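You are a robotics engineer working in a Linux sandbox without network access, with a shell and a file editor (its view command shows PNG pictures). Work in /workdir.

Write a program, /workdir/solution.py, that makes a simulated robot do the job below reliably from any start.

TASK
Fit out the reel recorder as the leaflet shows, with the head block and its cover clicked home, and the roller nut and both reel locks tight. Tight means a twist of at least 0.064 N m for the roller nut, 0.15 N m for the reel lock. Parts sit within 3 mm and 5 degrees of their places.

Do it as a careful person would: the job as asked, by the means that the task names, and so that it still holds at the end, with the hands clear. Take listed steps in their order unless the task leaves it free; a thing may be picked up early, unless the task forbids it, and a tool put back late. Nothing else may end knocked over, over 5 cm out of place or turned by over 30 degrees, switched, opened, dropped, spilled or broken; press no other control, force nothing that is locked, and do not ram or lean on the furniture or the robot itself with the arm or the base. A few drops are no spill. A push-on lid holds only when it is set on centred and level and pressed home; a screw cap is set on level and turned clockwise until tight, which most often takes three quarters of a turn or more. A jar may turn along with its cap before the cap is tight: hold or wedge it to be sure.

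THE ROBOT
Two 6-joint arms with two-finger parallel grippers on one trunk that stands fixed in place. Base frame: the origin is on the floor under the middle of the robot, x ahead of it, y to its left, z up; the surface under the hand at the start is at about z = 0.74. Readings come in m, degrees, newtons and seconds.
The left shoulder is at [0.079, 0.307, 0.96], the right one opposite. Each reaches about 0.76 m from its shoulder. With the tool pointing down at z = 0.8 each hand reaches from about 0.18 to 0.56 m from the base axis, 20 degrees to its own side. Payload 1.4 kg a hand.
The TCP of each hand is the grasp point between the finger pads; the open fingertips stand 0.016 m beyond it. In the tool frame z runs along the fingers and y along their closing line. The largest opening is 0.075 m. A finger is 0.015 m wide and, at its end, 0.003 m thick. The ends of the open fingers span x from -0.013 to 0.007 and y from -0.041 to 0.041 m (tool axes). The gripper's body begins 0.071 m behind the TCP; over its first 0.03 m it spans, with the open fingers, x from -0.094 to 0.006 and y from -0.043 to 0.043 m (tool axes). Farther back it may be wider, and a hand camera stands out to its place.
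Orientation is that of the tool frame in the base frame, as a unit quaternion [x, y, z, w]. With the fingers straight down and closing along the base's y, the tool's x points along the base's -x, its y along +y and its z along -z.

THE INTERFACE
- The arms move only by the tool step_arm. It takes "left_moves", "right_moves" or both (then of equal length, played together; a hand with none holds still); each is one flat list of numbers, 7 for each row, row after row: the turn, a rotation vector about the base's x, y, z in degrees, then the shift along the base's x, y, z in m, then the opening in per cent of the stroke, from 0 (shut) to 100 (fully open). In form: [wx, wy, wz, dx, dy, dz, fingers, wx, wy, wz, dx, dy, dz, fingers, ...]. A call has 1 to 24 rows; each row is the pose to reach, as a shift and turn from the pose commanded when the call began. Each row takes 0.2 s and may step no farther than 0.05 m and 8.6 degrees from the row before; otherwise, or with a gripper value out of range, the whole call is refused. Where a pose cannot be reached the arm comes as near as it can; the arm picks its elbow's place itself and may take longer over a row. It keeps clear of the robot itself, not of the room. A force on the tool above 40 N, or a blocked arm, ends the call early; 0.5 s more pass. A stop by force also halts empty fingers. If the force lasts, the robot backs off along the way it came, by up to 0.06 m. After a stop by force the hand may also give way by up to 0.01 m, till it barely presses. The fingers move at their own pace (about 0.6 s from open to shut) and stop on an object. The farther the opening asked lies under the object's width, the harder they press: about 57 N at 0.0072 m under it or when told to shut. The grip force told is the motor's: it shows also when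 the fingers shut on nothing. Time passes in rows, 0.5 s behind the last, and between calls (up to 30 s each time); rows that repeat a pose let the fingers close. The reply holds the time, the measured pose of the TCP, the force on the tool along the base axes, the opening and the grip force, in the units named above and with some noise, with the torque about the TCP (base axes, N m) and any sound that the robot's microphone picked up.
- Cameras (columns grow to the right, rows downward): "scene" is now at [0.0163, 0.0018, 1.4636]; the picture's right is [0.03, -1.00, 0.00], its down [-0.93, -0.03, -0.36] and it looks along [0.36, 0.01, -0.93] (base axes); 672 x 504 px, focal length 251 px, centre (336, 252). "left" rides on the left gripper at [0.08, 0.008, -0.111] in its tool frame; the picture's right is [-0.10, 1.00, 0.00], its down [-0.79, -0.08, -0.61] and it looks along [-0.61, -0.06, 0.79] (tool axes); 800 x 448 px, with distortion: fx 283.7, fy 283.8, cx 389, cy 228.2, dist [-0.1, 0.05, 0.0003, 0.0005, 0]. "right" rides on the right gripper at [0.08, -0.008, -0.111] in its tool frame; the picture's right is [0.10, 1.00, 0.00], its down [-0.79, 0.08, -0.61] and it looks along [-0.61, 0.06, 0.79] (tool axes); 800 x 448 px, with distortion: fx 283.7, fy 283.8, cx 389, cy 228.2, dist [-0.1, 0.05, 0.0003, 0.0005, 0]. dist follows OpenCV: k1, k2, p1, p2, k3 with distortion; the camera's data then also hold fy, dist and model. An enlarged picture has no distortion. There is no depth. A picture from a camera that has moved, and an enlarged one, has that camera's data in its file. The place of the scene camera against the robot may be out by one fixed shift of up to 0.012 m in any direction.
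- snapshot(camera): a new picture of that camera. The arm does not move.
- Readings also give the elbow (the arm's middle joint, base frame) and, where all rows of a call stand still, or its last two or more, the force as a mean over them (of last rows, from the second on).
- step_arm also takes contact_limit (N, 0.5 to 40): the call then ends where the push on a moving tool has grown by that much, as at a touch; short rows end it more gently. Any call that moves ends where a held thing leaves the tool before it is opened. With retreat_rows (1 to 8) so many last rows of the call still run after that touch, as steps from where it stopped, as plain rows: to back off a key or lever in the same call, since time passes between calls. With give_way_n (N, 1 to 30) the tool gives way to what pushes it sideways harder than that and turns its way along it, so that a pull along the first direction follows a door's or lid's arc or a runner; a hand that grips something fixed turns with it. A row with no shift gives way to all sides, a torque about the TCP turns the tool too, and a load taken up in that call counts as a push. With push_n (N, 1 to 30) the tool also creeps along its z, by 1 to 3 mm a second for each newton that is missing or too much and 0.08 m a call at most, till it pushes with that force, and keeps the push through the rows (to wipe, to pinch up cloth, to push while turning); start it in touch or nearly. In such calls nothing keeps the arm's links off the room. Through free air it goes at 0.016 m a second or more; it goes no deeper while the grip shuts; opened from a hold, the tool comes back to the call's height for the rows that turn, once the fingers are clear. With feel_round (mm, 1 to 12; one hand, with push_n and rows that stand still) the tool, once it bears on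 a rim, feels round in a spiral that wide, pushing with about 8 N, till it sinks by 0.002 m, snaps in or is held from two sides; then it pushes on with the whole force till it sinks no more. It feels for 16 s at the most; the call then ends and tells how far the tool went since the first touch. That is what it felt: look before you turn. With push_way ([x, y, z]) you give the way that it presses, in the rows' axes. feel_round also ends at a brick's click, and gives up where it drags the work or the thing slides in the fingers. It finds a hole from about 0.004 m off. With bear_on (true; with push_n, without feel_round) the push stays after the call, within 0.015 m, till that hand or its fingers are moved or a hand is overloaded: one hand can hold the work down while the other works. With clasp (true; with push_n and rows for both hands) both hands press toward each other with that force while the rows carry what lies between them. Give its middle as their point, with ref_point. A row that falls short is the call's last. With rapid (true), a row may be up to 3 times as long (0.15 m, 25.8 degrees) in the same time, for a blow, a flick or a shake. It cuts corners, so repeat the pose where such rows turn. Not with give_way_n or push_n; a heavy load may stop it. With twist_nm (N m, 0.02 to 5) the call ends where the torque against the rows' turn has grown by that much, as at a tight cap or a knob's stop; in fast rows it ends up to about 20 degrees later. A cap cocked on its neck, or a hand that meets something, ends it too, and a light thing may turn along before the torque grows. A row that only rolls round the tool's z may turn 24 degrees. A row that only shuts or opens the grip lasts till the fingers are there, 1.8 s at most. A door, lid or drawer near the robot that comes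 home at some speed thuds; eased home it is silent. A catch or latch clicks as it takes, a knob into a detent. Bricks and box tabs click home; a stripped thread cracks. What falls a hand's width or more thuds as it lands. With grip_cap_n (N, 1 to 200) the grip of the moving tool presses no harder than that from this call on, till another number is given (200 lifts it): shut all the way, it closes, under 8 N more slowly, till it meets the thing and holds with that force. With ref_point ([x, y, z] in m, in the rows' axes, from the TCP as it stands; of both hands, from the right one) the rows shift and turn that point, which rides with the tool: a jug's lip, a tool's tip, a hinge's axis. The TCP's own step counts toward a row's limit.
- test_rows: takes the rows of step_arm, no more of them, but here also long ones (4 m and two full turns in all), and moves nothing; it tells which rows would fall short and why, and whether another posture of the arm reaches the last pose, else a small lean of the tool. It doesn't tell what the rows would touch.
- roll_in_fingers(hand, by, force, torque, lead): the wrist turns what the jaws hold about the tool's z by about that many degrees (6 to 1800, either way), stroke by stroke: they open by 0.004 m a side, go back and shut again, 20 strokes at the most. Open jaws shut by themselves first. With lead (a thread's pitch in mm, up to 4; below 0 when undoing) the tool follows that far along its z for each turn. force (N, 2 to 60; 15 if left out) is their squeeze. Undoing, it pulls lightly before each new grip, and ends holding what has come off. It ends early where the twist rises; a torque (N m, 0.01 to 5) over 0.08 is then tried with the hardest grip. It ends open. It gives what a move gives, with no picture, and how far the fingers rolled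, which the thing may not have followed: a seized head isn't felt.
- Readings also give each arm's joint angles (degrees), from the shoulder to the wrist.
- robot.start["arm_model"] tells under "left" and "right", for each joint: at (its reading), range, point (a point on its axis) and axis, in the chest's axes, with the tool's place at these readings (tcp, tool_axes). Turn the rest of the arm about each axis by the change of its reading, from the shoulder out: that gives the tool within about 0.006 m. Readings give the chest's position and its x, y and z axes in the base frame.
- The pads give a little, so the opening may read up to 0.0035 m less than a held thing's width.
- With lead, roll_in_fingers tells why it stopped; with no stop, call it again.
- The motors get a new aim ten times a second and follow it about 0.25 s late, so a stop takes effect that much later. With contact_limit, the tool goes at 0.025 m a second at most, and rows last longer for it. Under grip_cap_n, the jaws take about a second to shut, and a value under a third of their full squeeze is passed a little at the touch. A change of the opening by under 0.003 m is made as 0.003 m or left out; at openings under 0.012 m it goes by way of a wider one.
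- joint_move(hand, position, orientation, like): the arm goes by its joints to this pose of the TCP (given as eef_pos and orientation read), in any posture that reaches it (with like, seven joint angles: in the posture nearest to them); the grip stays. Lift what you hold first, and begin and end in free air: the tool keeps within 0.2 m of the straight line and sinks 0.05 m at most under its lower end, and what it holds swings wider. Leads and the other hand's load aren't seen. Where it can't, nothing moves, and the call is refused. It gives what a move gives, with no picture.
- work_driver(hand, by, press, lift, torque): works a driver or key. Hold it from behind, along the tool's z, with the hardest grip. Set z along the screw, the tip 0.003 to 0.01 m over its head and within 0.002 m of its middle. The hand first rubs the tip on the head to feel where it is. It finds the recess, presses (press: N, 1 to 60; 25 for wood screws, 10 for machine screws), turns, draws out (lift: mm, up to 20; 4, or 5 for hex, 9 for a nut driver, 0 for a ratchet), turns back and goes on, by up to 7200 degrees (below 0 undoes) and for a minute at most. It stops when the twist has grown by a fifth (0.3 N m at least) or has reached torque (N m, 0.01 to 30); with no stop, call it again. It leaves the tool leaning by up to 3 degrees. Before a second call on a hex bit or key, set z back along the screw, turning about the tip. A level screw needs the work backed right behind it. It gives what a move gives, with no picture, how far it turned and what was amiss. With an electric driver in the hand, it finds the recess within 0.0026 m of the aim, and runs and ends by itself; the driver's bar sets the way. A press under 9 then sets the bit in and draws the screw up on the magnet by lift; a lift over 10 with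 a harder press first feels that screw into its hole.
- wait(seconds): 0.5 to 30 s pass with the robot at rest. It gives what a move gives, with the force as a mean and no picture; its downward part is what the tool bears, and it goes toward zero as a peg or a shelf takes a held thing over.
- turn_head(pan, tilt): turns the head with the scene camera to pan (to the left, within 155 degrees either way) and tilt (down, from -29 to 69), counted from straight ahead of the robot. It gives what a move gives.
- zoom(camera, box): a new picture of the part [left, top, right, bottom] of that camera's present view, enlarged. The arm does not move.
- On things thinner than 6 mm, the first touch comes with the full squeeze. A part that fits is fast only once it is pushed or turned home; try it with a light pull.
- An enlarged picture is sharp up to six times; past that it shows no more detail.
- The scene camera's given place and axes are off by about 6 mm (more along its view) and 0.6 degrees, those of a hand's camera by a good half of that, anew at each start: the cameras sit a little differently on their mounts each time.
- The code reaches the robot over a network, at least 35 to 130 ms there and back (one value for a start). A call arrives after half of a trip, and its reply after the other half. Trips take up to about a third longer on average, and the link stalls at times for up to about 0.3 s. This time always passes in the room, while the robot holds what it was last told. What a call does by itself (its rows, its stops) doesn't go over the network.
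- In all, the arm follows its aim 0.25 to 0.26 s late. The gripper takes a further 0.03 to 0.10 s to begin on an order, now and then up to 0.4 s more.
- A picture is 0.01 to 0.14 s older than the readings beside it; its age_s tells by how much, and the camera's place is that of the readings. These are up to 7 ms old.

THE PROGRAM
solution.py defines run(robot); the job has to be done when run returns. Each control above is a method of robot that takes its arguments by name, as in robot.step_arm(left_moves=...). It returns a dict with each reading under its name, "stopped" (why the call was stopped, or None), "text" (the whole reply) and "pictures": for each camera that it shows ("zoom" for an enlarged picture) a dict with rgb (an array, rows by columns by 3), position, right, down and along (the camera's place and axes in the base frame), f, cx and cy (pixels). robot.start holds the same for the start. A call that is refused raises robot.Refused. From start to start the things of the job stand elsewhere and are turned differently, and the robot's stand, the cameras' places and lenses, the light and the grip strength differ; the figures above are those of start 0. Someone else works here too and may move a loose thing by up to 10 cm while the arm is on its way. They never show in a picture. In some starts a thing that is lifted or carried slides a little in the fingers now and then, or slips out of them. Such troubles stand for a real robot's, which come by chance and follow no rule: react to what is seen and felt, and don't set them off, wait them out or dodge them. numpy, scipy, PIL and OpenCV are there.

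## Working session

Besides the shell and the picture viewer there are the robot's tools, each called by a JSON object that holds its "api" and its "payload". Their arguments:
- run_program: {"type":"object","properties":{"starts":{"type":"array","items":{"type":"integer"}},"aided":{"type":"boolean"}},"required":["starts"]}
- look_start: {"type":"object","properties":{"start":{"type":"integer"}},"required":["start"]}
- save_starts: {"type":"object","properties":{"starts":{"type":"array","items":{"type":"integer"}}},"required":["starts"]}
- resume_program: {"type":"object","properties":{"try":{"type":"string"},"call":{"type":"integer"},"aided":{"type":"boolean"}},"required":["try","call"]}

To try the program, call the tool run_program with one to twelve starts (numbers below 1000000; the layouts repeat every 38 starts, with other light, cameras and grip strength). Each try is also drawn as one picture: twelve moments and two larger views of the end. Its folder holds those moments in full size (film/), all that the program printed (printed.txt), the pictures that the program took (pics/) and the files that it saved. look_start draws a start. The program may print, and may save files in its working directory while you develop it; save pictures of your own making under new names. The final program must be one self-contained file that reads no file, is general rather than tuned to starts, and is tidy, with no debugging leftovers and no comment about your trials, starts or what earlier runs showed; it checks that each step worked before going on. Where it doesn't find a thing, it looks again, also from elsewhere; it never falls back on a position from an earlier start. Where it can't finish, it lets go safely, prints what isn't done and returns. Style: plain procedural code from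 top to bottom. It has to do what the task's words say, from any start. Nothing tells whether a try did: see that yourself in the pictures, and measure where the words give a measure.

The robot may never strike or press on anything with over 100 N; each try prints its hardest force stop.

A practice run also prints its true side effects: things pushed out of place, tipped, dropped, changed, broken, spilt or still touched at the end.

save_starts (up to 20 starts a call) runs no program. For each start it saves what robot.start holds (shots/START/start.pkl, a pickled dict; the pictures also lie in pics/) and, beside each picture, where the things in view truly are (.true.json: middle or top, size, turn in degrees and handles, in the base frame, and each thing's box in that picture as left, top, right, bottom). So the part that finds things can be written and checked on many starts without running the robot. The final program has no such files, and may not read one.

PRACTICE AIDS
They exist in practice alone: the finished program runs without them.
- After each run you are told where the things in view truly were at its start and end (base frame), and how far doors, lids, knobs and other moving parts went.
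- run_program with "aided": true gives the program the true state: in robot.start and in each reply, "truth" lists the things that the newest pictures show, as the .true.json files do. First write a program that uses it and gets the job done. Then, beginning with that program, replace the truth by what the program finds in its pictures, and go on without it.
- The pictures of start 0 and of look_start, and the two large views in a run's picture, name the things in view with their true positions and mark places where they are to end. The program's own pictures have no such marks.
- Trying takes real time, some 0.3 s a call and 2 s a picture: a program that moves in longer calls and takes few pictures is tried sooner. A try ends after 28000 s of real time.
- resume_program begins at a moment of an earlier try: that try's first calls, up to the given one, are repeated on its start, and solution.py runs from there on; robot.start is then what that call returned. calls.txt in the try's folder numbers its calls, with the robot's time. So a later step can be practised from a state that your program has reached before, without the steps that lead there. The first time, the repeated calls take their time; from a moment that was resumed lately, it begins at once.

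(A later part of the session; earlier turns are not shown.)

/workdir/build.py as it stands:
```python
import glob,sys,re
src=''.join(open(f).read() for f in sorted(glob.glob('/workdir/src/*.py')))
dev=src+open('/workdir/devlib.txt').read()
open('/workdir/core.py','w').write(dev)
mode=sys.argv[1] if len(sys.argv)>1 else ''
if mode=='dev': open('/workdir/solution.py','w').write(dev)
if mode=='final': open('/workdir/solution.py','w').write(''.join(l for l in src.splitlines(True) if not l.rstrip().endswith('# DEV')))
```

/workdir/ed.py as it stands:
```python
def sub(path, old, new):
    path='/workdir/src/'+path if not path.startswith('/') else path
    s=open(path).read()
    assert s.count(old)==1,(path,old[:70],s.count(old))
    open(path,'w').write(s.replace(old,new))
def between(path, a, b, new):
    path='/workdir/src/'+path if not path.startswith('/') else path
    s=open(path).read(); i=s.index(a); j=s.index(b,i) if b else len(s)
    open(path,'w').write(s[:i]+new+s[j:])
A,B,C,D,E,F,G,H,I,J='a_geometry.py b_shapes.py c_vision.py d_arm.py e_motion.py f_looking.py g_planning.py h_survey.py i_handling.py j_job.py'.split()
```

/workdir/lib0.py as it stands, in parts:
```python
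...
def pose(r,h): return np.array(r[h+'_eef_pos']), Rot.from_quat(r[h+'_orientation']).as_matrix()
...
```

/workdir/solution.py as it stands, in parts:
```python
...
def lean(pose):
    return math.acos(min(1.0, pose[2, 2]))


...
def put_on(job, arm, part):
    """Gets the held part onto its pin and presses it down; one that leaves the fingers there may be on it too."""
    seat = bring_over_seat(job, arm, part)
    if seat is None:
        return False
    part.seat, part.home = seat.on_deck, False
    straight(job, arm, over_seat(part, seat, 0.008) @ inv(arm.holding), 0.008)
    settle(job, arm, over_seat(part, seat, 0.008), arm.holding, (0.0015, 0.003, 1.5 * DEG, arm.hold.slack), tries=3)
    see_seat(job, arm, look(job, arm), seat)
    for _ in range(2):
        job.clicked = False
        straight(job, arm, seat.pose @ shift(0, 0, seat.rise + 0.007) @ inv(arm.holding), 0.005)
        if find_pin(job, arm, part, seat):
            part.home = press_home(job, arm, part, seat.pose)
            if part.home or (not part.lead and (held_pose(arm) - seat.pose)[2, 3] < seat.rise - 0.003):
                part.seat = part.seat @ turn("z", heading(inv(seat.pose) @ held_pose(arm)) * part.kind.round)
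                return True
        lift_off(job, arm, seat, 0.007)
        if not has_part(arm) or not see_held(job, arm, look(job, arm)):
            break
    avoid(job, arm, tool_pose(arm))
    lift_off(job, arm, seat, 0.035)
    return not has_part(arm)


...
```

View /workdir/tmp/m.png

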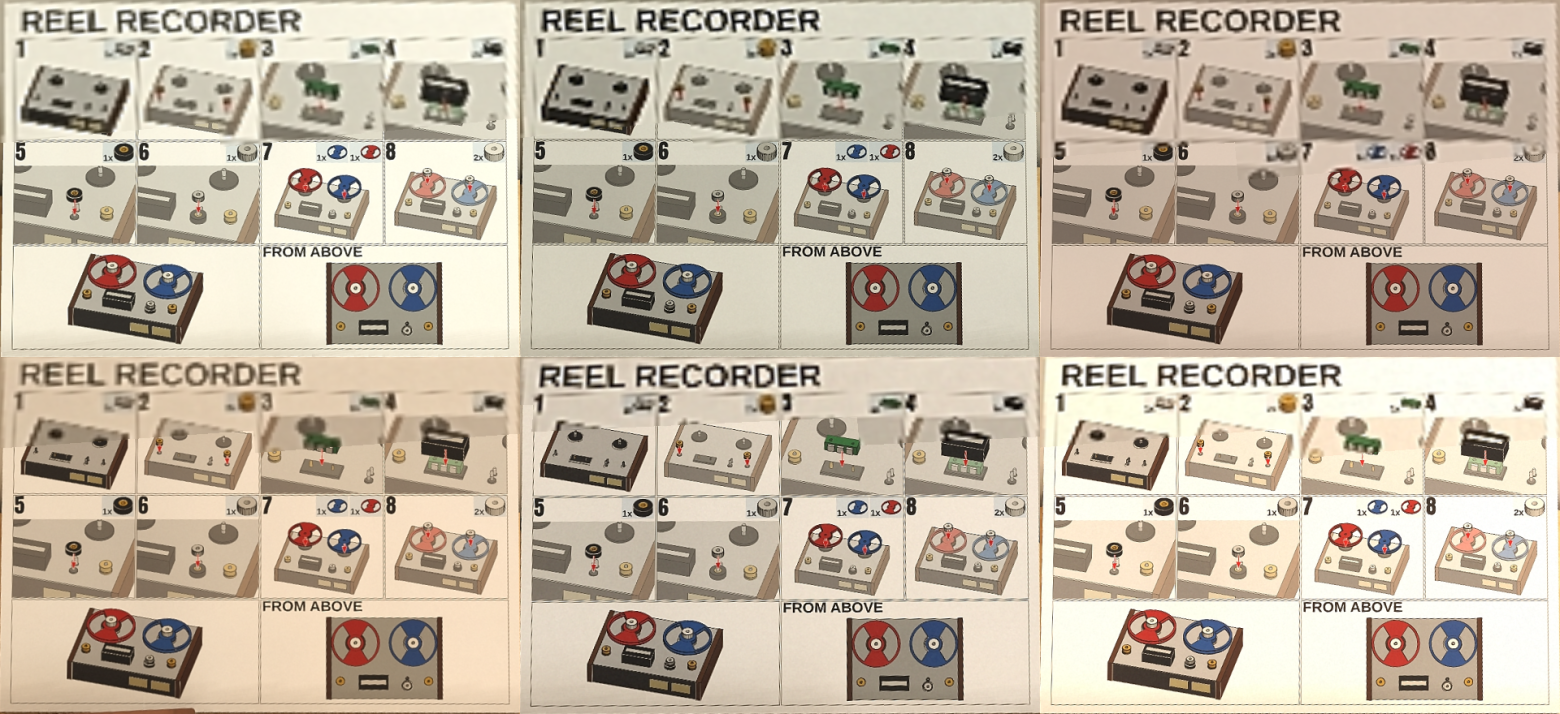

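```bash
cd /workdir && python3 build.py final && wc -l solution.py && python3 - <<'E'
import ast,re,builtins
s=open('solution.py').read(); t=ast.parse(s)
print('leftovers',re.findall(r'\b(?:note|trace|tw|Counter|report|DEV|open|pickle|truth)\(',s), 'DEV' in s)
top={n.name for n in t.body if isinstance(n,ast.FunctionDef)}|{x.id for n in t.body if isinstance(n,ast.Assign) for g in n.targets for x in ast.walk(g) if isinstance(x,ast.Name)}
imp={(a.asname or a.name) for n in t.body if isinstance(n,(ast.Import,ast.ImportFrom)) for a in n.names}
loads={n.id for n in ast.walk(t) if isinstance(n,ast.Name) and isinstance(n.ctx,ast.Load)}
print('unused top',(top|imp)-loads)
for f in t.body:
    if isinstance(f,ast.FunctionDef):
        st={n.id for n in ast.walk(f) if isinstance(n,ast.Name) and isinstance(n.ctx,ast.Store)}|{a.arg for n in ast.walk(f) if isinstance(n,ast.arguments) for a in n.args+n.kwonlyargs+([n.kwarg] if n.kwarg else [])}|{n.name for n in ast.walk(f) if isinstance(n,(ast.FunctionDef,ast.ExceptHandler)) and n.name}
        ld={n.id for n in ast.walk(f) if isinstance(n,ast.Name) and isinstance(n.ctx,ast.Load)}
        if st-ld-{'_',f.name}: print('unused in',f.name,st-ld-{'_',f.name})
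        und=ld-st-top-imp-set(dir(builtins))
        if und: print('UNDEFINED',f.name,und)
attrs_load={n.attr for n in ast.walk(t) if isinstance(n,ast.Attribute) and isinstance(n.ctx,ast.Load)}
attrs_store={n.attr for n in ast.walk(t) if isinstance(n,ast.Attribute) and isinstance(n.ctx,ast.Store)}|{k.arg for n in ast.walk(t) if isinstance(n,ast.Call) and getattr(n.func,'id','')=='SimpleNamespace' for k in n.keywords if k.arg}
print('attrs never read',attrs_store-attrs_load)
print('longest',max(map(len,s.split('\n'))), sum(len(l)>140 for l in s.split('\n')))
E
grep -n "#" solution.py | cut -c1-150
```

```text
1848 solution.py
leftovers [] False
unused top {'lean', 'map_coordinates'}
unused in bring_over_seat {'attempt'}
attrs never read set()
longest 150 14
32:# ---------------------------------------------------------------- poses (4 x 4)
89:# ---------------------------------------------------------------- shapes (given in mm)
90:# A shape is a list of convex solids and flat loops.  "dark" is +1 where an outline is darker
91:# inside than outside, -1 where it is lighter, 0 where any change of colour will do, and None
92:# for a solid that only hides other things.
175:# Colours are given against the table's, as logarithms: lightness, red over green, blue over green.
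203:# A finger's cross-sections from its tip: z, front x, back x, thickness.
223:# The leaflet's steps: kind, seat on the deck (mm), top of the pin that it goes over (mm), thread pitch (mm), twist (N m).
233:# ---------------------------------------------------------------- pictures
418:# ---------------------------------------------------------------- the arms' geometry
419:# Six angles describe an arm: swing, shoulder, elbow, wrist pitch, wrist side tilt and roll.
526:# ---------------------------------------------------------------- moving
527:# Each joint trails its aim by its friction, so every aim is set that much ahead.
672:# ---------------------------------------------------------------- looking with the hands' cameras
785:# ---------------------------------------------------------------- keeping clear of things
816:    found = [obstacle(shift(0.04, 0, job.table), 0.12, 0.44, 0.139),  # the plate that the arms stand on
889:# ---------------------------------------------------------------- choosing how to hold a part
1060:# ---------------------------------------------------------------- travelling
1121:# ---------------------------------------------------------------- finding things on the table
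1322:# ---------------------------------------------------------------- taking a part up and setting it down
1478:# ---------------------------------------------------------------- putting a part on its pin
1693:# ---------------------------------------------------------------- screwing
1748:# ---------------------------------------------------------------- the job
```

```bash
cd /workdir; ls; ls src; cat build.py; grep -n "lean\b\|lean(" -r src devlib.txt dev.py | head; grep -n "map_coordinates" -r src devlib.txt dev.py; grep -n "for attempt in range" -r src
```

```text
__pycache__
build.py
core.py
ct.sh
dev.py
devlib.txt
ed.py
exp1.py
exp2.py
exp3.py
kin0.py
lg.sh
lib0.py
mc.py
mont.py
mp.py
pfit.py
pics
runs
seg.sh
shots
solution.py
solution_020.py
solution_025.py
solution_029.py
solution_030.py
src
src_020
src_024
src_025
src_026b
src_029
src_030
st.py
start0
tmp
vis0.py
a_geometry.py
b_shapes.py
c_vision.py
d_arm.py
e_motion.py
f_looking.py
g_planning.py
h_survey.py
i_handling.py
j_job.py
import glob,sys,re
src=''.join(open(f).read() for f in sorted(glob.glob('/workdir/src/*.py')))
dev=src+open('/workdir/devlib.txt').read()
open('/workdir/core.py','w').write(dev)
mode=sys.argv[1] if len(sys.argv)>1 else ''
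if mode=='dev': open('/workdir/solution.py','w').write(dev)
if mode=='final': open('/workdir/solution.py','w').write(''.join(l for l in src.splitlines(True) if not l.rstrip().endswith('# DEV')))
src/g_planning.py:167:    The fingers turn a flat side to the part and lean outward as far as the reach demands.  A style is
src/g_planning.py:168:    a further lean outward, a lean to the side, a further roll, and how far behind the part the tips go.
src/a_geometry.py:77:def lean(pose):
src/a_geometry.py:8:from scipy.ndimage import map_coordinates
src/g_planning.py:315:    for attempt in range(2):
src/j_job.py:52:    for attempt in range(4):
src/i_handling.py:214:    for attempt in range(2):
src/i_handling.py:234:    for attempt in range(5):
src/e_motion.py:127:    for attempt in range(tries + 1):
```

```bash
cd /workdir; sed -n 1,16p src/a_geometry.py; sed -n 70,86p src/a_geometry.py; sed -n 205,262p src/i_handling.py; sed -n 310,330p src/g_planning.py; sed -n 48,75p src/j_job.py
```

```text
import itertools
import math
import re
from types import SimpleNamespace

import cv2
import numpy as np
from scipy.ndimage import map_coordinates
from scipy.optimize import least_squares
from scipy.spatial import ConvexHull
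from scipy.spatial.transform import Rotation

MM = 0.001
DEG = math.pi / 180
HANDS = ("left", "right")
JOINT_AXES = (2, 1, 1, 1, 0, 2)
    return frame(Rotation.from_rotvec(step[3:]).as_matrix() @ pose[:3, :3], pose[:3, 3] + step[:3])


def heading(pose):
    return math.atan2(pose[1, 0], pose[0, 0])


def lean(pose):
    return math.acos(min(1.0, pose[2, 2]))


def wrap(angle, period=2 * math.pi):
    return (angle + period / 2) % period - period / 2


def upright(x, y, z, yaw=0.0):
    return shift(x, y, z) @ turn("z", yaw)
                       pose_costs(job, arm, poses @ arm.hold.tool, arm.hold.opening, things, 0.035) + 2)
    costs += unlike + 1.2 * np.cos(angles_for(arm, tools)[:, 5]) ** 2 * (not part.kind.period)
    pose = poses[costs.argmin()]
    seat = SimpleNamespace(pose=pose, on_deck=inv(job.recorder) @ pose, rise=part.pin - part.seat[2, 3], tried=[], drift=np.zeros(2))
    return seat if costs.min() < np.inf else None


def bring_over_seat(job, arm, part):
    """Carries the part to above its pin and gives its seat; None if the part is lost or the deck does not show."""
    for attempt in range(2):
        seat = choose_seat(job, arm, part)
        make_room(job, arm)
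        if seat is None or not travel(job, arm, over_seat(part, seat, 0.025) @ inv(arm.holding)):
            return None
        rest(job)
        view = look(job, arm)
        if not has_part(arm) or not see_held(job, arm, view):
            return None
        if see_seat(job, arm, view, seat, 0.015):
            return seat
        avoid(job, arm, seat.pose @ inv(arm.holding))
        follow_recorder(job)
    return None


def dip(job, arm, seat, spot, allowed):
    """Lines the part up by sight and lowers it onto the pin with the shoulder alone, which keeps the other joints' play out of it."""
    slope = jacobian(arm, arm.angles, held_pose(arm)[:3, 3])[:3, 1]
    slant, top = slope[:2] / slope[2], shift(*spot, seat.rise)
    for attempt in range(5):
        limits = (allowed * (1 + attempt / 6), 0.0017, 1.2 * DEG, arm.hold.slack / 2)
        if not settle(job, arm, shift(*slant * HOVER, HOVER) @ seat.pose @ top, arm.holding, limits, slant, 3) and attempt:
            break
        see_seat(job, arm, look(job, arm), seat)
    note("  lined up", attempt, "roll %.0f" % (arm.angles[5] / DEG))  # DEV
    drop = (held_pose(arm) - seat.pose @ top)[2, 3] + 0.002
    follow(job, arm, [arm.angles - [0, drop / slope[2], 0, 0, 0, 0]], 0.003)
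    press(job, arm, arm.angles, 4)


def see_contact(job, arm, seat):
    """Where the held part's foot is, counted from the top of the pin; None if it has slid in the fingers."""
    view, before = look(job, arm), arm.holding
    see_seat(job, arm, view, seat)
    see_held(job, arm, view)
    old, new = (apply(inv(arm.mount) @ holding, [0, 0, arm.held.kind.height]) for holding in (before, arm.holding))
    if not has_part(arm) or norm(np.cross(old, new)) / norm(old) > 0.0007:
        return None
    arm.holding = before
    note("CONTACT", arm.held.name, tw(inv(seat.pose @ shift(0, 0, seat.rise)) @ held_pose(arm)))  # DEV
    return (inv(seat.pose) @ held_pose(arm))[:3, 3] - [0, 0, seat.rise]


def lift_off(job, arm, seat, height):
    """Raises the held part straight up to this height over the top of the pin."""
    straight(job, arm, shift(0, 0, max(0.0, (seat.pose - held_pose(arm))[2, 3] + seat.rise + height)) @ tool_pose(arm), 0.006)


    return best[1]


def travel(job, arm, goal):
    """Takes the hand to a pose; where it is stopped, it draws off and tries once more, unless it has lost its part."""
    for attempt in range(2):
        take_bearings(job, arm)
        if attempt:
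            rest(job)
            if arm.held and not has_part(arm):
                break
            follow(job, arm, way_up(arm, tool_pose(arm), tool_pose(arm)[2, 3] + 0.04, 0.0))
            take_bearings(job, arm)
        if follow(job, arm, find_way(job, arm, goal), hold=2):
            return True
    return False


def park(job, arm):
    side = 1 if arm.hand == "left" else -1
    goal = shift(*arm.base[:2], job.table + 0.25) @ turn("z", side * 75 * DEG) @ shift(0.22, 0, 0) @ turn("y", math.pi)
    """Screws a part on its pin tight, or sees to it that it is home."""
    if part.lead:
        part.seated = True
        return any(part.seated and screw_down(job, part) for _ in range(3))
    for attempt in range(4):
        seen = check_fitted(job, arm, part)
        if seen is None or (job.clicked if part.clicks else part.home and (attempt or seen.height < 0.0065)):
            return seen is not None
        plan = plan_press(job, part)
        if attempt == 3 or not np.isfinite(plan.cost):
            break
        press_again(job, part, plan)
        arm = plan.arm
    return False


def install(job, part):
    for _ in range(12):
        if job.robot.n > 2200: break  # DEV
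        if part.pose is None and not find_again(job, part):
            job.false_leads.clear()
            if not find_again(job, part):
                break
        arm = bring(job, part)
        if arm and make_fast(job, arm, part):
            return True
        if part.seated:
            break
```

```bash
cd /workdir; python3 - <<'E'
from ed import *
sub(A,'from scipy.ndimage import map_coordinates\n','')
sub(A,'''def lean(pose):
    return math.acos(min(1.0, pose[2, 2]))


''','')
sub(I,'''    for attempt in range(2):
        seat = choose_seat''','''    for _ in range(2):
        seat = choose_seat''')
E
python3 build.py final; python3 -c "import solution; print('ok')"; wc -l solution.py; python3 -m pyflakes solution.py 2>&1 | head; grep -n "DEV\|note(\|tw(\|open(" solution.py | head; grep -n "lean(" solution.py; cp solution.py solution_031.py; rm -rf src_031; cp -r src src_031
```

```text
ok
1843 solution.py
python3.13: No module named pyflakes
```

{"api": "run_program", "payload": {"starts": [26,27,28,29,30,31,32,33,34,35,36,37]}}

```text
start 26: the program ran to its end; ended at 2162 s after 1229 calls; force stops 0; side effects: none; picture: runs/031_start26/film.png
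truly, at the start (base frame, m): reel recorder middle [0.45, -0.038, 0.79], turned -90.0 degrees; guide roller middle [0.696, 0.336, 0.748], turned 101.0 degrees; guide roller middle [0.53, -0.271, 0.748], turned -10.0 degrees; rubber pinch roller middle [0.429, 0.389, 0.746], turned -115.0 degrees; red tape reel middle [0.76, -0.303, 0.746], turned 98.0 degrees; empty blue reel middle [0.541, 0.227, 0.746], turned -88.0 degrees; head block middle [0.293, 0.296, 0.749], turned -80.0 degrees; head cover middle [0.542, -0.376, 0.756], turned 53.0 degrees; roller nut middle [0.654, -0.113, 0.747], turned 118.0 degrees; reel lock middle [0.369, 0.225, 0.749], turned -97.0 degrees; reel lock middle [0.278, -0.404, 0.749], turned -110.0 degrees
truly, at the end (base frame, m): reel recorder middle [0.45, -0.038, 0.79], turned -90.0 degrees; guide roller middle [0.387, 0.078, 0.822], turned 14.0 degrees; guide roller middle [0.388, -0.154, 0.822], turned 161.0 degrees; rubber pinch roller middle [0.376, -0.098, 0.82], turned -128.0 degrees; red tape reel middle [0.492, 0.039, 0.822], turned 92.0 degrees; empty blue reel middle [0.492, -0.114, 0.822], turned -92.0 degrees; head cover middle [0.384, -0.01, 0.826], turned 91.0 degrees; roller nut middle [0.376, -0.099, 0.833], turned 18.0 degrees; reel lock middle [0.491, 0.038, 0.837], turned -168.0 degrees; reel lock middle [0.492, -0.114, 0.837], turned -124.0 degrees
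All parts are fitted.

start 27: the program ran to its end; ended at 1678 s after 903 calls; force stops 0; side effects: none; picture: runs/031_start27/film.png
truly, at the start (base frame, m): reel recorder middle [0.425, 0.11, 0.79], turned -90.0 degrees; guide roller middle [0.379, 0.6, 0.748], turned -130.0 degrees; guide roller middle [0.508, -0.378, 0.748], turned -120.0 degrees; rubber pinch roller middle [0.468, 0.616, 0.746], turned -120.0 degrees; red tape reel middle [0.448, -0.129, 0.746], turned -178.0 degrees; empty blue reel middle [0.356, 0.365, 0.746], turned -78.0 degrees; head block middle [0.336, 0.495, 0.749], turned 116.0 degrees; head cover middle [0.353, -0.311, 0.756], turned -111.0 degrees; roller nut middle [0.547, -0.09, 0.747], turned -43.0 degrees; reel lock middle [0.53, 0.434, 0.749], turned -20.0 degrees; reel lock middle [0.247, -0.206, 0.749], turned 23.0 degrees
truly, at the end (base frame, m): reel recorder middle [0.425, 0.11, 0.79], turned -90.0 degrees; guide roller middle [0.363, 0.226, 0.822], turned -98.0 degrees; guide roller middle [0.363, -0.007, 0.822], turned 5.0 degrees; rubber pinch roller middle [0.351, 0.05, 0.82], turned -26.0 degrees; red tape reel middle [0.467, 0.186, 0.822], turned -87.0 degrees; empty blue reel middle [0.467, 0.034, 0.822], turned -92.0 degrees; head cover middle [0.359, 0.138, 0.826], turned -90.0 degrees; roller nut middle [0.351, 0.05, 0.833], turned -70.0 degrees; reel lock middle [0.467, 0.186, 0.837], turned 35.0 degrees; reel lock middle [0.467, 0.034, 0.837], turned 119.0 degrees
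All parts are fitted.

start 28: the program ran to its end; ended at 1685 s after 933 calls; force stops 1, the hardest at 40 N; side effects: none; picture: runs/031_start28/film.png
truly, at the start (base frame, m): reel recorder middle [0.345, -0.063, 0.79], turned 1.0 degrees; guide roller middle [0.574, 0.373, 0.748], turned 174.0 degrees; guide roller middle [0.348, -0.285, 0.748], turned -90.0 degrees; rubber pinch roller middle [0.552, 0.176, 0.746], turned -171.0 degrees; red tape reel middle [0.495, -0.294, 0.746], turned 4.0 degrees; empty blue reel middle [0.4, 0.175, 0.746], turned -90.0 degrees; head block middle [0.315, 0.433, 0.749], turned -141.0 degrees; head cover middle [0.385, -0.422, 0.756], turned 159.0 degrees; roller nut middle [0.472, -0.5, 0.747], turned -152.0 degrees; reel lock middle [0.357, 0.338, 0.749], turned -51.0 degrees; reel lock middle [0.636, -0.396, 0.749], turned 177.0 degrees
truly, at the end (base frame, m): reel recorder middle [0.345, -0.063, 0.79], turned 1.0 degrees; guide roller middle [0.23, -0.128, 0.822], turned 160.0 degrees; guide roller middle [0.462, -0.123, 0.822], turned 177.0 degrees; rubber pinch roller middle [0.407, -0.136, 0.82], turned 145.0 degrees; red tape reel middle [0.267, -0.023, 0.822], turned 178.0 degrees; empty blue reel middle [0.42, -0.019, 0.822], turned -175.0 degrees; head cover middle [0.319, -0.13, 0.826], turned -179.0 degrees; roller nut middle [0.407, -0.136, 0.833], turned -135.0 degrees; reel lock middle [0.268, -0.023, 0.837], turned -44.0 degrees; reel lock middle [0.42, -0.019, 0.837], turned 163.0 degrees
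All parts are fitted.

start 29: the program ran to its end; ended at 1686 s after 941 calls; force stops 0; side effects: none; picture: runs/031_start29/film.png
truly, at the start (base frame, m): reel recorder middle [0.42, 0.006, 0.79], turned -87.0 degrees; guide roller middle [0.415, 0.455, 0.748], turned 171.0 degrees; guide roller middle [0.647, -0.278, 0.748], turned 124.0 degrees; rubber pinch roller middle [0.716, 0.289, 0.746], turned 68.0 degrees; red tape reel middle [0.354, -0.26, 0.746], turned 71.0 degrees; empty blue reel middle [0.491, 0.283, 0.746], turned -76.0 degrees; head block middle [0.28, 0.304, 0.749], turned -78.0 degrees; head cover middle [0.582, -0.41, 0.756], turned 1.0 degrees; roller nut middle [0.47, -0.294, 0.747], turned -129.0 degrees; reel lock middle [0.255, 0.156, 0.749], turned 49.0 degrees; reel lock middle [0.604, -0.087, 0.749], turned 10.0 degrees
truly, at the end (base frame, m): reel recorder middle [0.42, 0.006, 0.79], turned -87.0 degrees; guide roller middle [0.352, 0.12, 0.822], turned -167.0 degrees; guide roller middle [0.364, -0.112, 0.822], turned 95.0 degrees; rubber pinch roller middle [0.349, -0.057, 0.82], turned 79.0 degrees; red tape reel middle [0.458, 0.084, 0.822], turned 92.0 degrees; empty blue reel middle [0.465, -0.067, 0.822], turned -89.0 degrees; head cover middle [0.353, 0.031, 0.826], turned 93.0 degrees; roller nut middle [0.349, -0.057, 0.833], turned -159.0 degrees; reel lock middle [0.458, 0.084, 0.837], turned 26.0 degrees; reel lock middle [0.466, -0.068, 0.837], turned -70.0 degrees
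All parts are fitted.

start 30: the program ran to its end; ended at 2322 s after 1259 calls; force stops 0; side effects: none; picture: runs/031_start30/film.png
truly, at the start (base frame, m): reel recorder middle [0.525, 0.063, 0.79], turned -89.0 degrees; guide roller middle [0.376, 0.159, 0.748], turned 24.0 degrees; guide roller middle [0.736, -0.326, 0.748], turned -29.0 degrees; rubber pinch roller middle [0.703, 0.477, 0.746], turned -38.0 degrees; red tape reel middle [0.535, -0.173, 0.746], turned 180.0 degrees; empty blue reel middle [0.605, 0.322, 0.746], turned -93.0 degrees; head block middle [0.388, 0.315, 0.749], turned -42.0 degrees; head cover middle [0.482, -0.298, 0.756], turned 21.0 degrees; roller nut middle [0.523, -0.416, 0.747], turned -98.0 degrees; reel lock middle [0.466, 0.345, 0.749], turned -15.0 degrees; reel lock middle [0.374, -0.131, 0.749], turned -149.0 degrees
truly, at the end (base frame, m): reel recorder middle [0.526, 0.063, 0.79], turned -89.0 degrees; guide roller middle [0.461, 0.178, 0.822], turned 73.0 degrees; guide roller middle [0.465, -0.054, 0.822], turned 113.0 degrees; rubber pinch roller middle [0.453, 0.002, 0.82], turned -55.0 degrees; red tape reel middle [0.567, 0.14, 0.822], turned -88.0 degrees; empty blue reel middle [0.568, -0.012, 0.822], turned -28.0 degrees; head cover middle [0.459, 0.09, 0.826], turned 91.0 degrees; roller nut middle [0.452, 0.002, 0.833], turned -98.0 degrees; reel lock middle [0.566, 0.14, 0.837], turned -37.0 degrees; reel lock middle [0.569, -0.012, 0.837], turned -156.0 degrees
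All parts are fitted.

start 31: the program ran to its end; ended at 1684 s after 952 calls; force stops 0; side effects: none; picture: runs/031_start31/film.png
truly, at the start (base frame, m): reel recorder middle [0.376, 0.015, 0.79], turned -88.0 degrees; guide roller middle [0.541, 0.225, 0.748], turned 29.0 degrees; guide roller middle [0.622, -0.297, 0.748], turned -154.0 degrees; rubber pinch roller middle [0.532, 0.16, 0.746], turned -43.0 degrees; red tape reel middle [0.399, -0.253, 0.746], turned 13.0 degrees; empty blue reel middle [0.281, 0.302, 0.746], turned -166.0 degrees; head block middle [0.502, 0.334, 0.749], turned 169.0 degrees; head cover middle [0.218, -0.408, 0.756], turned -159.0 degrees; roller nut middle [0.383, -0.406, 0.747], turned 166.0 degrees; reel lock middle [0.281, 0.417, 0.749], turned 99.0 degrees; reel lock middle [0.434, -0.397, 0.749], turned 102.0 degrees
truly, at the end (base frame, m): reel recorder middle [0.376, 0.016, 0.79], turned -88.0 degrees; guide roller middle [0.31, 0.129, 0.822], turned -161.0 degrees; guide roller middle [0.318, -0.103, 0.822], turned -58.0 degrees; rubber pinch roller middle [0.304, -0.047, 0.82], turned 47.0 degrees; red tape reel middle [0.415, 0.093, 0.822], turned -85.0 degrees; empty blue reel middle [0.42, -0.059, 0.822], turned 92.0 degrees; head cover middle [0.309, 0.041, 0.826], turned -88.0 degrees; roller nut middle [0.304, -0.047, 0.833], turned 141.0 degrees; reel lock middle [0.415, 0.093, 0.837], turned -118.0 degrees; reel lock middle [0.421, -0.059, 0.837], turned 59.0 degrees
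All parts are fitted.

start 32: the program ran to its end; ended at 2021 s after 1118 calls; force stops 0; side effects: none; picture: runs/031_start32/film.png
truly, at the start (base frame, m): reel recorder middle [0.488, 0.129, 0.79], turned -72.0 degrees; guide roller middle [0.405, 0.346, 0.748], turned 22.0 degrees; guide roller middle [0.547, -0.281, 0.748], turned 128.0 degrees; rubber pinch roller middle [0.472, 0.622, 0.746], turned -7.0 degrees; red tape reel middle [0.438, -0.164, 0.746], turned -23.0 degrees; empty blue reel middle [0.57, 0.417, 0.746], turned 109.0 degrees; head block middle [0.651, 0.564, 0.749], turned -37.0 degrees; head cover middle [0.524, -0.427, 0.756], turned 6.0 degrees; roller nut middle [0.651, -0.124, 0.747], turned 82.0 degrees; reel lock middle [0.495, 0.534, 0.749], turned 26.0 degrees; reel lock middle [0.44, -0.33, 0.749], turned -76.0 degrees
truly, at the end (base frame, m): reel recorder middle [0.488, 0.129, 0.79], turned -72.0 degrees; guide roller middle [0.393, 0.221, 0.822], turned 66.0 degrees; guide roller middle [0.464, -0.001, 0.822], turned -170.0 degrees; rubber pinch roller middle [0.436, 0.05, 0.82], turned -16.0 degrees; red tape reel middle [0.504, 0.215, 0.822], turned 106.0 degrees; empty blue reel middle [0.551, 0.07, 0.822], turned 106.0 degrees; head cover middle [0.416, 0.135, 0.826], turned 108.0 degrees; roller nut middle [0.436, 0.049, 0.833], turned 137.0 degrees; reel lock middle [0.504, 0.214, 0.837], turned 37.0 degrees; reel lock middle [0.551, 0.069, 0.837], turned -49.0 degrees
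All parts are fitted.

start 33: the program ran to its end; ended at 1630 s after 889 calls; force stops 0; side effects: none; picture: runs/031_start33/film.png
truly, at the start (base frame, m): reel recorder middle [0.382, -0.062, 0.79], turned -119.0 degrees; guide roller middle [0.598, 0.31, 0.748], turned -39.0 degrees; guide roller middle [0.524, -0.465, 0.748], turned -170.0 degrees; rubber pinch roller middle [0.317, 0.191, 0.746], turned -25.0 degrees; red tape reel middle [0.636, -0.311, 0.746], turned -178.0 degrees; empty blue reel middle [0.487, 0.217, 0.746], turned -77.0 degrees; head block middle [0.345, 0.528, 0.749], turned 96.0 degrees; head cover middle [0.51, -0.361, 0.756], turned 179.0 degrees; roller nut middle [0.394, -0.33, 0.747], turned 79.0 degrees; reel lock middle [0.367, 0.289, 0.749], turned -38.0 degrees; reel lock middle [0.399, -0.415, 0.749], turned 163.0 degrees
truly, at the end (base frame, m): reel recorder middle [0.382, -0.062, 0.79], turned -119.0 degrees; guide roller middle [0.384, 0.069, 0.822], turned -6.0 degrees; guide roller middle [0.271, -0.134, 0.822], turned -105.0 degrees; rubber pinch roller middle [0.288, -0.078, 0.82], turned -36.0 degrees; red tape reel middle [0.455, -0.017, 0.822], turned -117.0 degrees; empty blue reel middle [0.381, -0.149, 0.822], turned -122.0 degrees; head cover middle [0.338, -0.006, 0.826], turned -119.0 degrees; roller nut middle [0.288, -0.079, 0.833], turned 48.0 degrees; reel lock middle [0.455, -0.016, 0.837], turned -50.0 degrees; reel lock middle [0.381, -0.149, 0.837], turned 112.0 degrees
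All parts are fitted.

start 34: the program ran to its end; ended at 1678 s after 911 calls; force stops 0; side effects: none; picture: runs/031_start34/film.png
truly, at the start (base frame, m): reel recorder middle [0.348, 0.059, 0.79], turned -87.0 degrees; guide roller middle [0.507, 0.089, 0.748], turned 140.0 degrees; guide roller middle [0.208, -0.273, 0.748], turned -160.0 degrees; rubber pinch roller middle [0.585, 0.432, 0.746], turned -16.0 degrees; red tape reel middle [0.45, -0.211, 0.746], turned -100.0 degrees; empty blue reel middle [0.476, 0.306, 0.746], turned -89.0 degrees; head block middle [0.325, 0.386, 0.749], turned -13.0 degrees; head cover middle [0.286, -0.308, 0.756], turned 167.0 degrees; roller nut middle [0.56, -0.347, 0.747], turned -157.0 degrees; reel lock middle [0.479, 0.459, 0.749], turned -45.0 degrees; reel lock middle [0.434, -0.449, 0.749], turned 117.0 degrees
truly, at the end (base frame, m): reel recorder middle [0.348, 0.059, 0.79], turned -87.0 degrees; guide roller middle [0.281, 0.172, 0.822], turned 130.0 degrees; guide roller middle [0.292, -0.06, 0.822], turned 72.0 degrees; rubber pinch roller middle [0.277, -0.004, 0.82], turned -160.0 degrees; red tape reel middle [0.386, 0.137, 0.822], turned -89.0 degrees; empty blue reel middle [0.395, -0.015, 0.822], turned -79.0 degrees; head cover middle [0.281, 0.084, 0.826], turned -87.0 degrees; roller nut middle [0.278, -0.005, 0.833], turned -164.0 degrees; reel lock middle [0.387, 0.137, 0.837], turned -30.0 degrees; reel lock middle [0.394, -0.015, 0.837], turned 89.0 degrees
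All parts are fitted.

start 35: the program ran to its end; ended at 1690 s after 936 calls; force stops 0; side effects: none; picture: runs/031_start35/film.png
truly, at the start (base frame, m): reel recorder middle [0.394, 0.06, 0.79], turned -90.0 degrees; guide roller middle [0.505, 0.482, 0.748], turned -7.0 degrees; guide roller middle [0.568, -0.276, 0.748], turned -160.0 degrees; rubber pinch roller middle [0.238, 0.445, 0.746], turned -122.0 degrees; red tape reel middle [0.422, -0.237, 0.746], turned 5.0 degrees; empty blue reel middle [0.379, 0.311, 0.746], turned -76.0 degrees; head block middle [0.207, 0.277, 0.749], turned -114.0 degrees; head cover middle [0.24, -0.396, 0.756], turned 46.0 degrees; roller nut middle [0.318, -0.14, 0.747], turned 120.0 degrees; reel lock middle [0.609, 0.267, 0.749], turned -44.0 degrees; reel lock middle [0.481, -0.438, 0.749], turned 83.0 degrees
truly, at the end (base frame, m): reel recorder middle [0.394, 0.06, 0.79], turned -90.0 degrees; guide roller middle [0.332, 0.176, 0.822], turned -65.0 degrees; guide roller middle [0.331, -0.056, 0.822], turned -129.0 degrees; rubber pinch roller middle [0.319, 0.001, 0.82], turned -43.0 degrees; red tape reel middle [0.436, 0.136, 0.822], turned 88.0 degrees; empty blue reel middle [0.435, -0.016, 0.822], turned -88.0 degrees; head cover middle [0.328, 0.088, 0.826], turned 90.0 degrees; roller nut middle [0.319, 0.0, 0.833], turned 94.0 degrees; reel lock middle [0.436, 0.136, 0.837], turned -4.0 degrees; reel lock middle [0.435, -0.016, 0.837], turned 78.0 degrees
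All parts are fitted.

start 36: the program ran to its end; ended at 1696 s after 948 calls; force stops 0; side effects: none; picture: runs/031_start36/film.png
truly, at the start (base frame, m): reel recorder middle [0.382, 0.004, 0.79], turned -92.0 degrees; guide roller middle [0.34, 0.293, 0.748], turned 93.0 degrees; guide roller middle [0.429, -0.216, 0.748], turned 71.0 degrees; rubber pinch roller middle [0.24, 0.472, 0.746], turned -67.0 degrees; red tape reel middle [0.524, -0.364, 0.746], turned 177.0 degrees; empty blue reel middle [0.46, 0.277, 0.746], turned 157.0 degrees; head block middle [0.464, 0.445, 0.749], turned -61.0 degrees; head cover middle [0.3, -0.382, 0.756], turned -92.0 degrees; roller nut middle [0.342, -0.273, 0.747], turned 167.0 degrees; reel lock middle [0.21, 0.385, 0.749], turned -162.0 degrees; reel lock middle [0.466, -0.487, 0.749], turned -63.0 degrees
truly, at the end (base frame, m): reel recorder middle [0.382, 0.004, 0.79], turned -92.0 degrees; guide roller middle [0.324, 0.122, 0.822], turned 138.0 degrees; guide roller middle [0.317, -0.11, 0.822], turned 26.0 degrees; rubber pinch roller middle [0.307, -0.053, 0.82], turned -128.0 degrees; red tape reel middle [0.426, 0.078, 0.822], turned -93.0 degrees; empty blue reel middle [0.422, -0.073, 0.822], turned -89.0 degrees; head cover middle [0.317, 0.034, 0.826], turned 88.0 degrees; roller nut middle [0.307, -0.054, 0.833], turned -164.0 degrees; reel lock middle [0.427, 0.079, 0.837], turned -98.0 degrees; reel lock middle [0.422, -0.073, 0.837], turned -95.0 degrees
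All parts are fitted.

start 37: the program ran to its end; ended at 1835 s after 1099 calls; force stops 0; side effects: none; picture: runs/031_start37/film.png
truly, at the start (base frame, m): reel recorder middle [0.401, -0.008, 0.79], turned -94.0 degrees; guide roller middle [0.417, -0.522, 0.748], turned 168.0 degrees; rubber pinch roller middle [0.32, 0.472, 0.746], turned -10.0 degrees; red tape reel middle [0.39, -0.276, 0.746], turned -177.0 degrees; empty blue reel middle [0.41, 0.251, 0.746], turned -91.0 degrees; head block middle [0.271, 0.34, 0.749], turned -176.0 degrees; head cover middle [0.589, -0.339, 0.756], turned -32.0 degrees; roller nut middle [0.277, -0.408, 0.747], turned 174.0 degrees; reel lock middle [0.622, 0.28, 0.749], turned -160.0 degrees; reel lock middle [0.461, -0.38, 0.749], turned 1.0 degrees
truly, at the end (base frame, m): reel recorder middle [0.401, -0.008, 0.79], turned -94.0 degrees; guide roller middle [0.331, -0.119, 0.822], turned 136.0 degrees; guide roller middle [0.347, 0.112, 0.822], turned -76.0 degrees; rubber pinch roller middle [0.323, -0.062, 0.82], turned -12.0 degrees; red tape reel middle [0.449, 0.065, 0.822], turned 97.0 degrees; empty blue reel middle [0.437, -0.087, 0.822], turned -90.0 degrees; head cover middle [0.337, 0.025, 0.826], turned -94.0 degrees; roller nut middle [0.323, -0.063, 0.833], turned -156.0 degrees; reel lock middle [0.448, 0.065, 0.837], turned -143.0 degrees; reel lock middle [0.438, -0.087, 0.837], turned -47.0 degrees
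All parts are fitted.
```

```bash
cd /workdir; ls runs/031_start26; grep -n "REEL\b\|reel" src/b_shapes.py src/h_survey.py src/j_job.py | head -30
```

```text
calls.txt
film
film.png
pics
printed.txt
solution.py
src/b_shapes.py:71:def reel_shape():
src/b_shapes.py:102:    "reel lock": kind(
src/b_shapes.py:112:    "red reel": kind(reel_shape(), (64, 64, 12), 180, [(0, 51)], 2.5, (-0.55, 0.87, 0.19), 15),
src/b_shapes.py:113:    "blue reel": kind(reel_shape(), (64, 64, 12), 180, [(0, 44)], 2.5, (-0.5, -0.7, 0.87), 15),
src/b_shapes.py:115:PLAIN_REEL = [loop(circle(0, 0, 64.2, 12, 72)), drum(0, 0, [(64.2, 0.2), (64.2, 11.8)], 0, 72)]
src/b_shapes.py:141:         ("red reel", (-77, 43, 6), 31, 0, 0), ("blue reel", (77, 43, 6), 31, 0, 0),
src/b_shapes.py:142:         ("reel lock", (-77, 43, 18), 31, 1.25, 0.15), ("reel lock", (77, 43, 18), 31, 1.25, 0.15))
```

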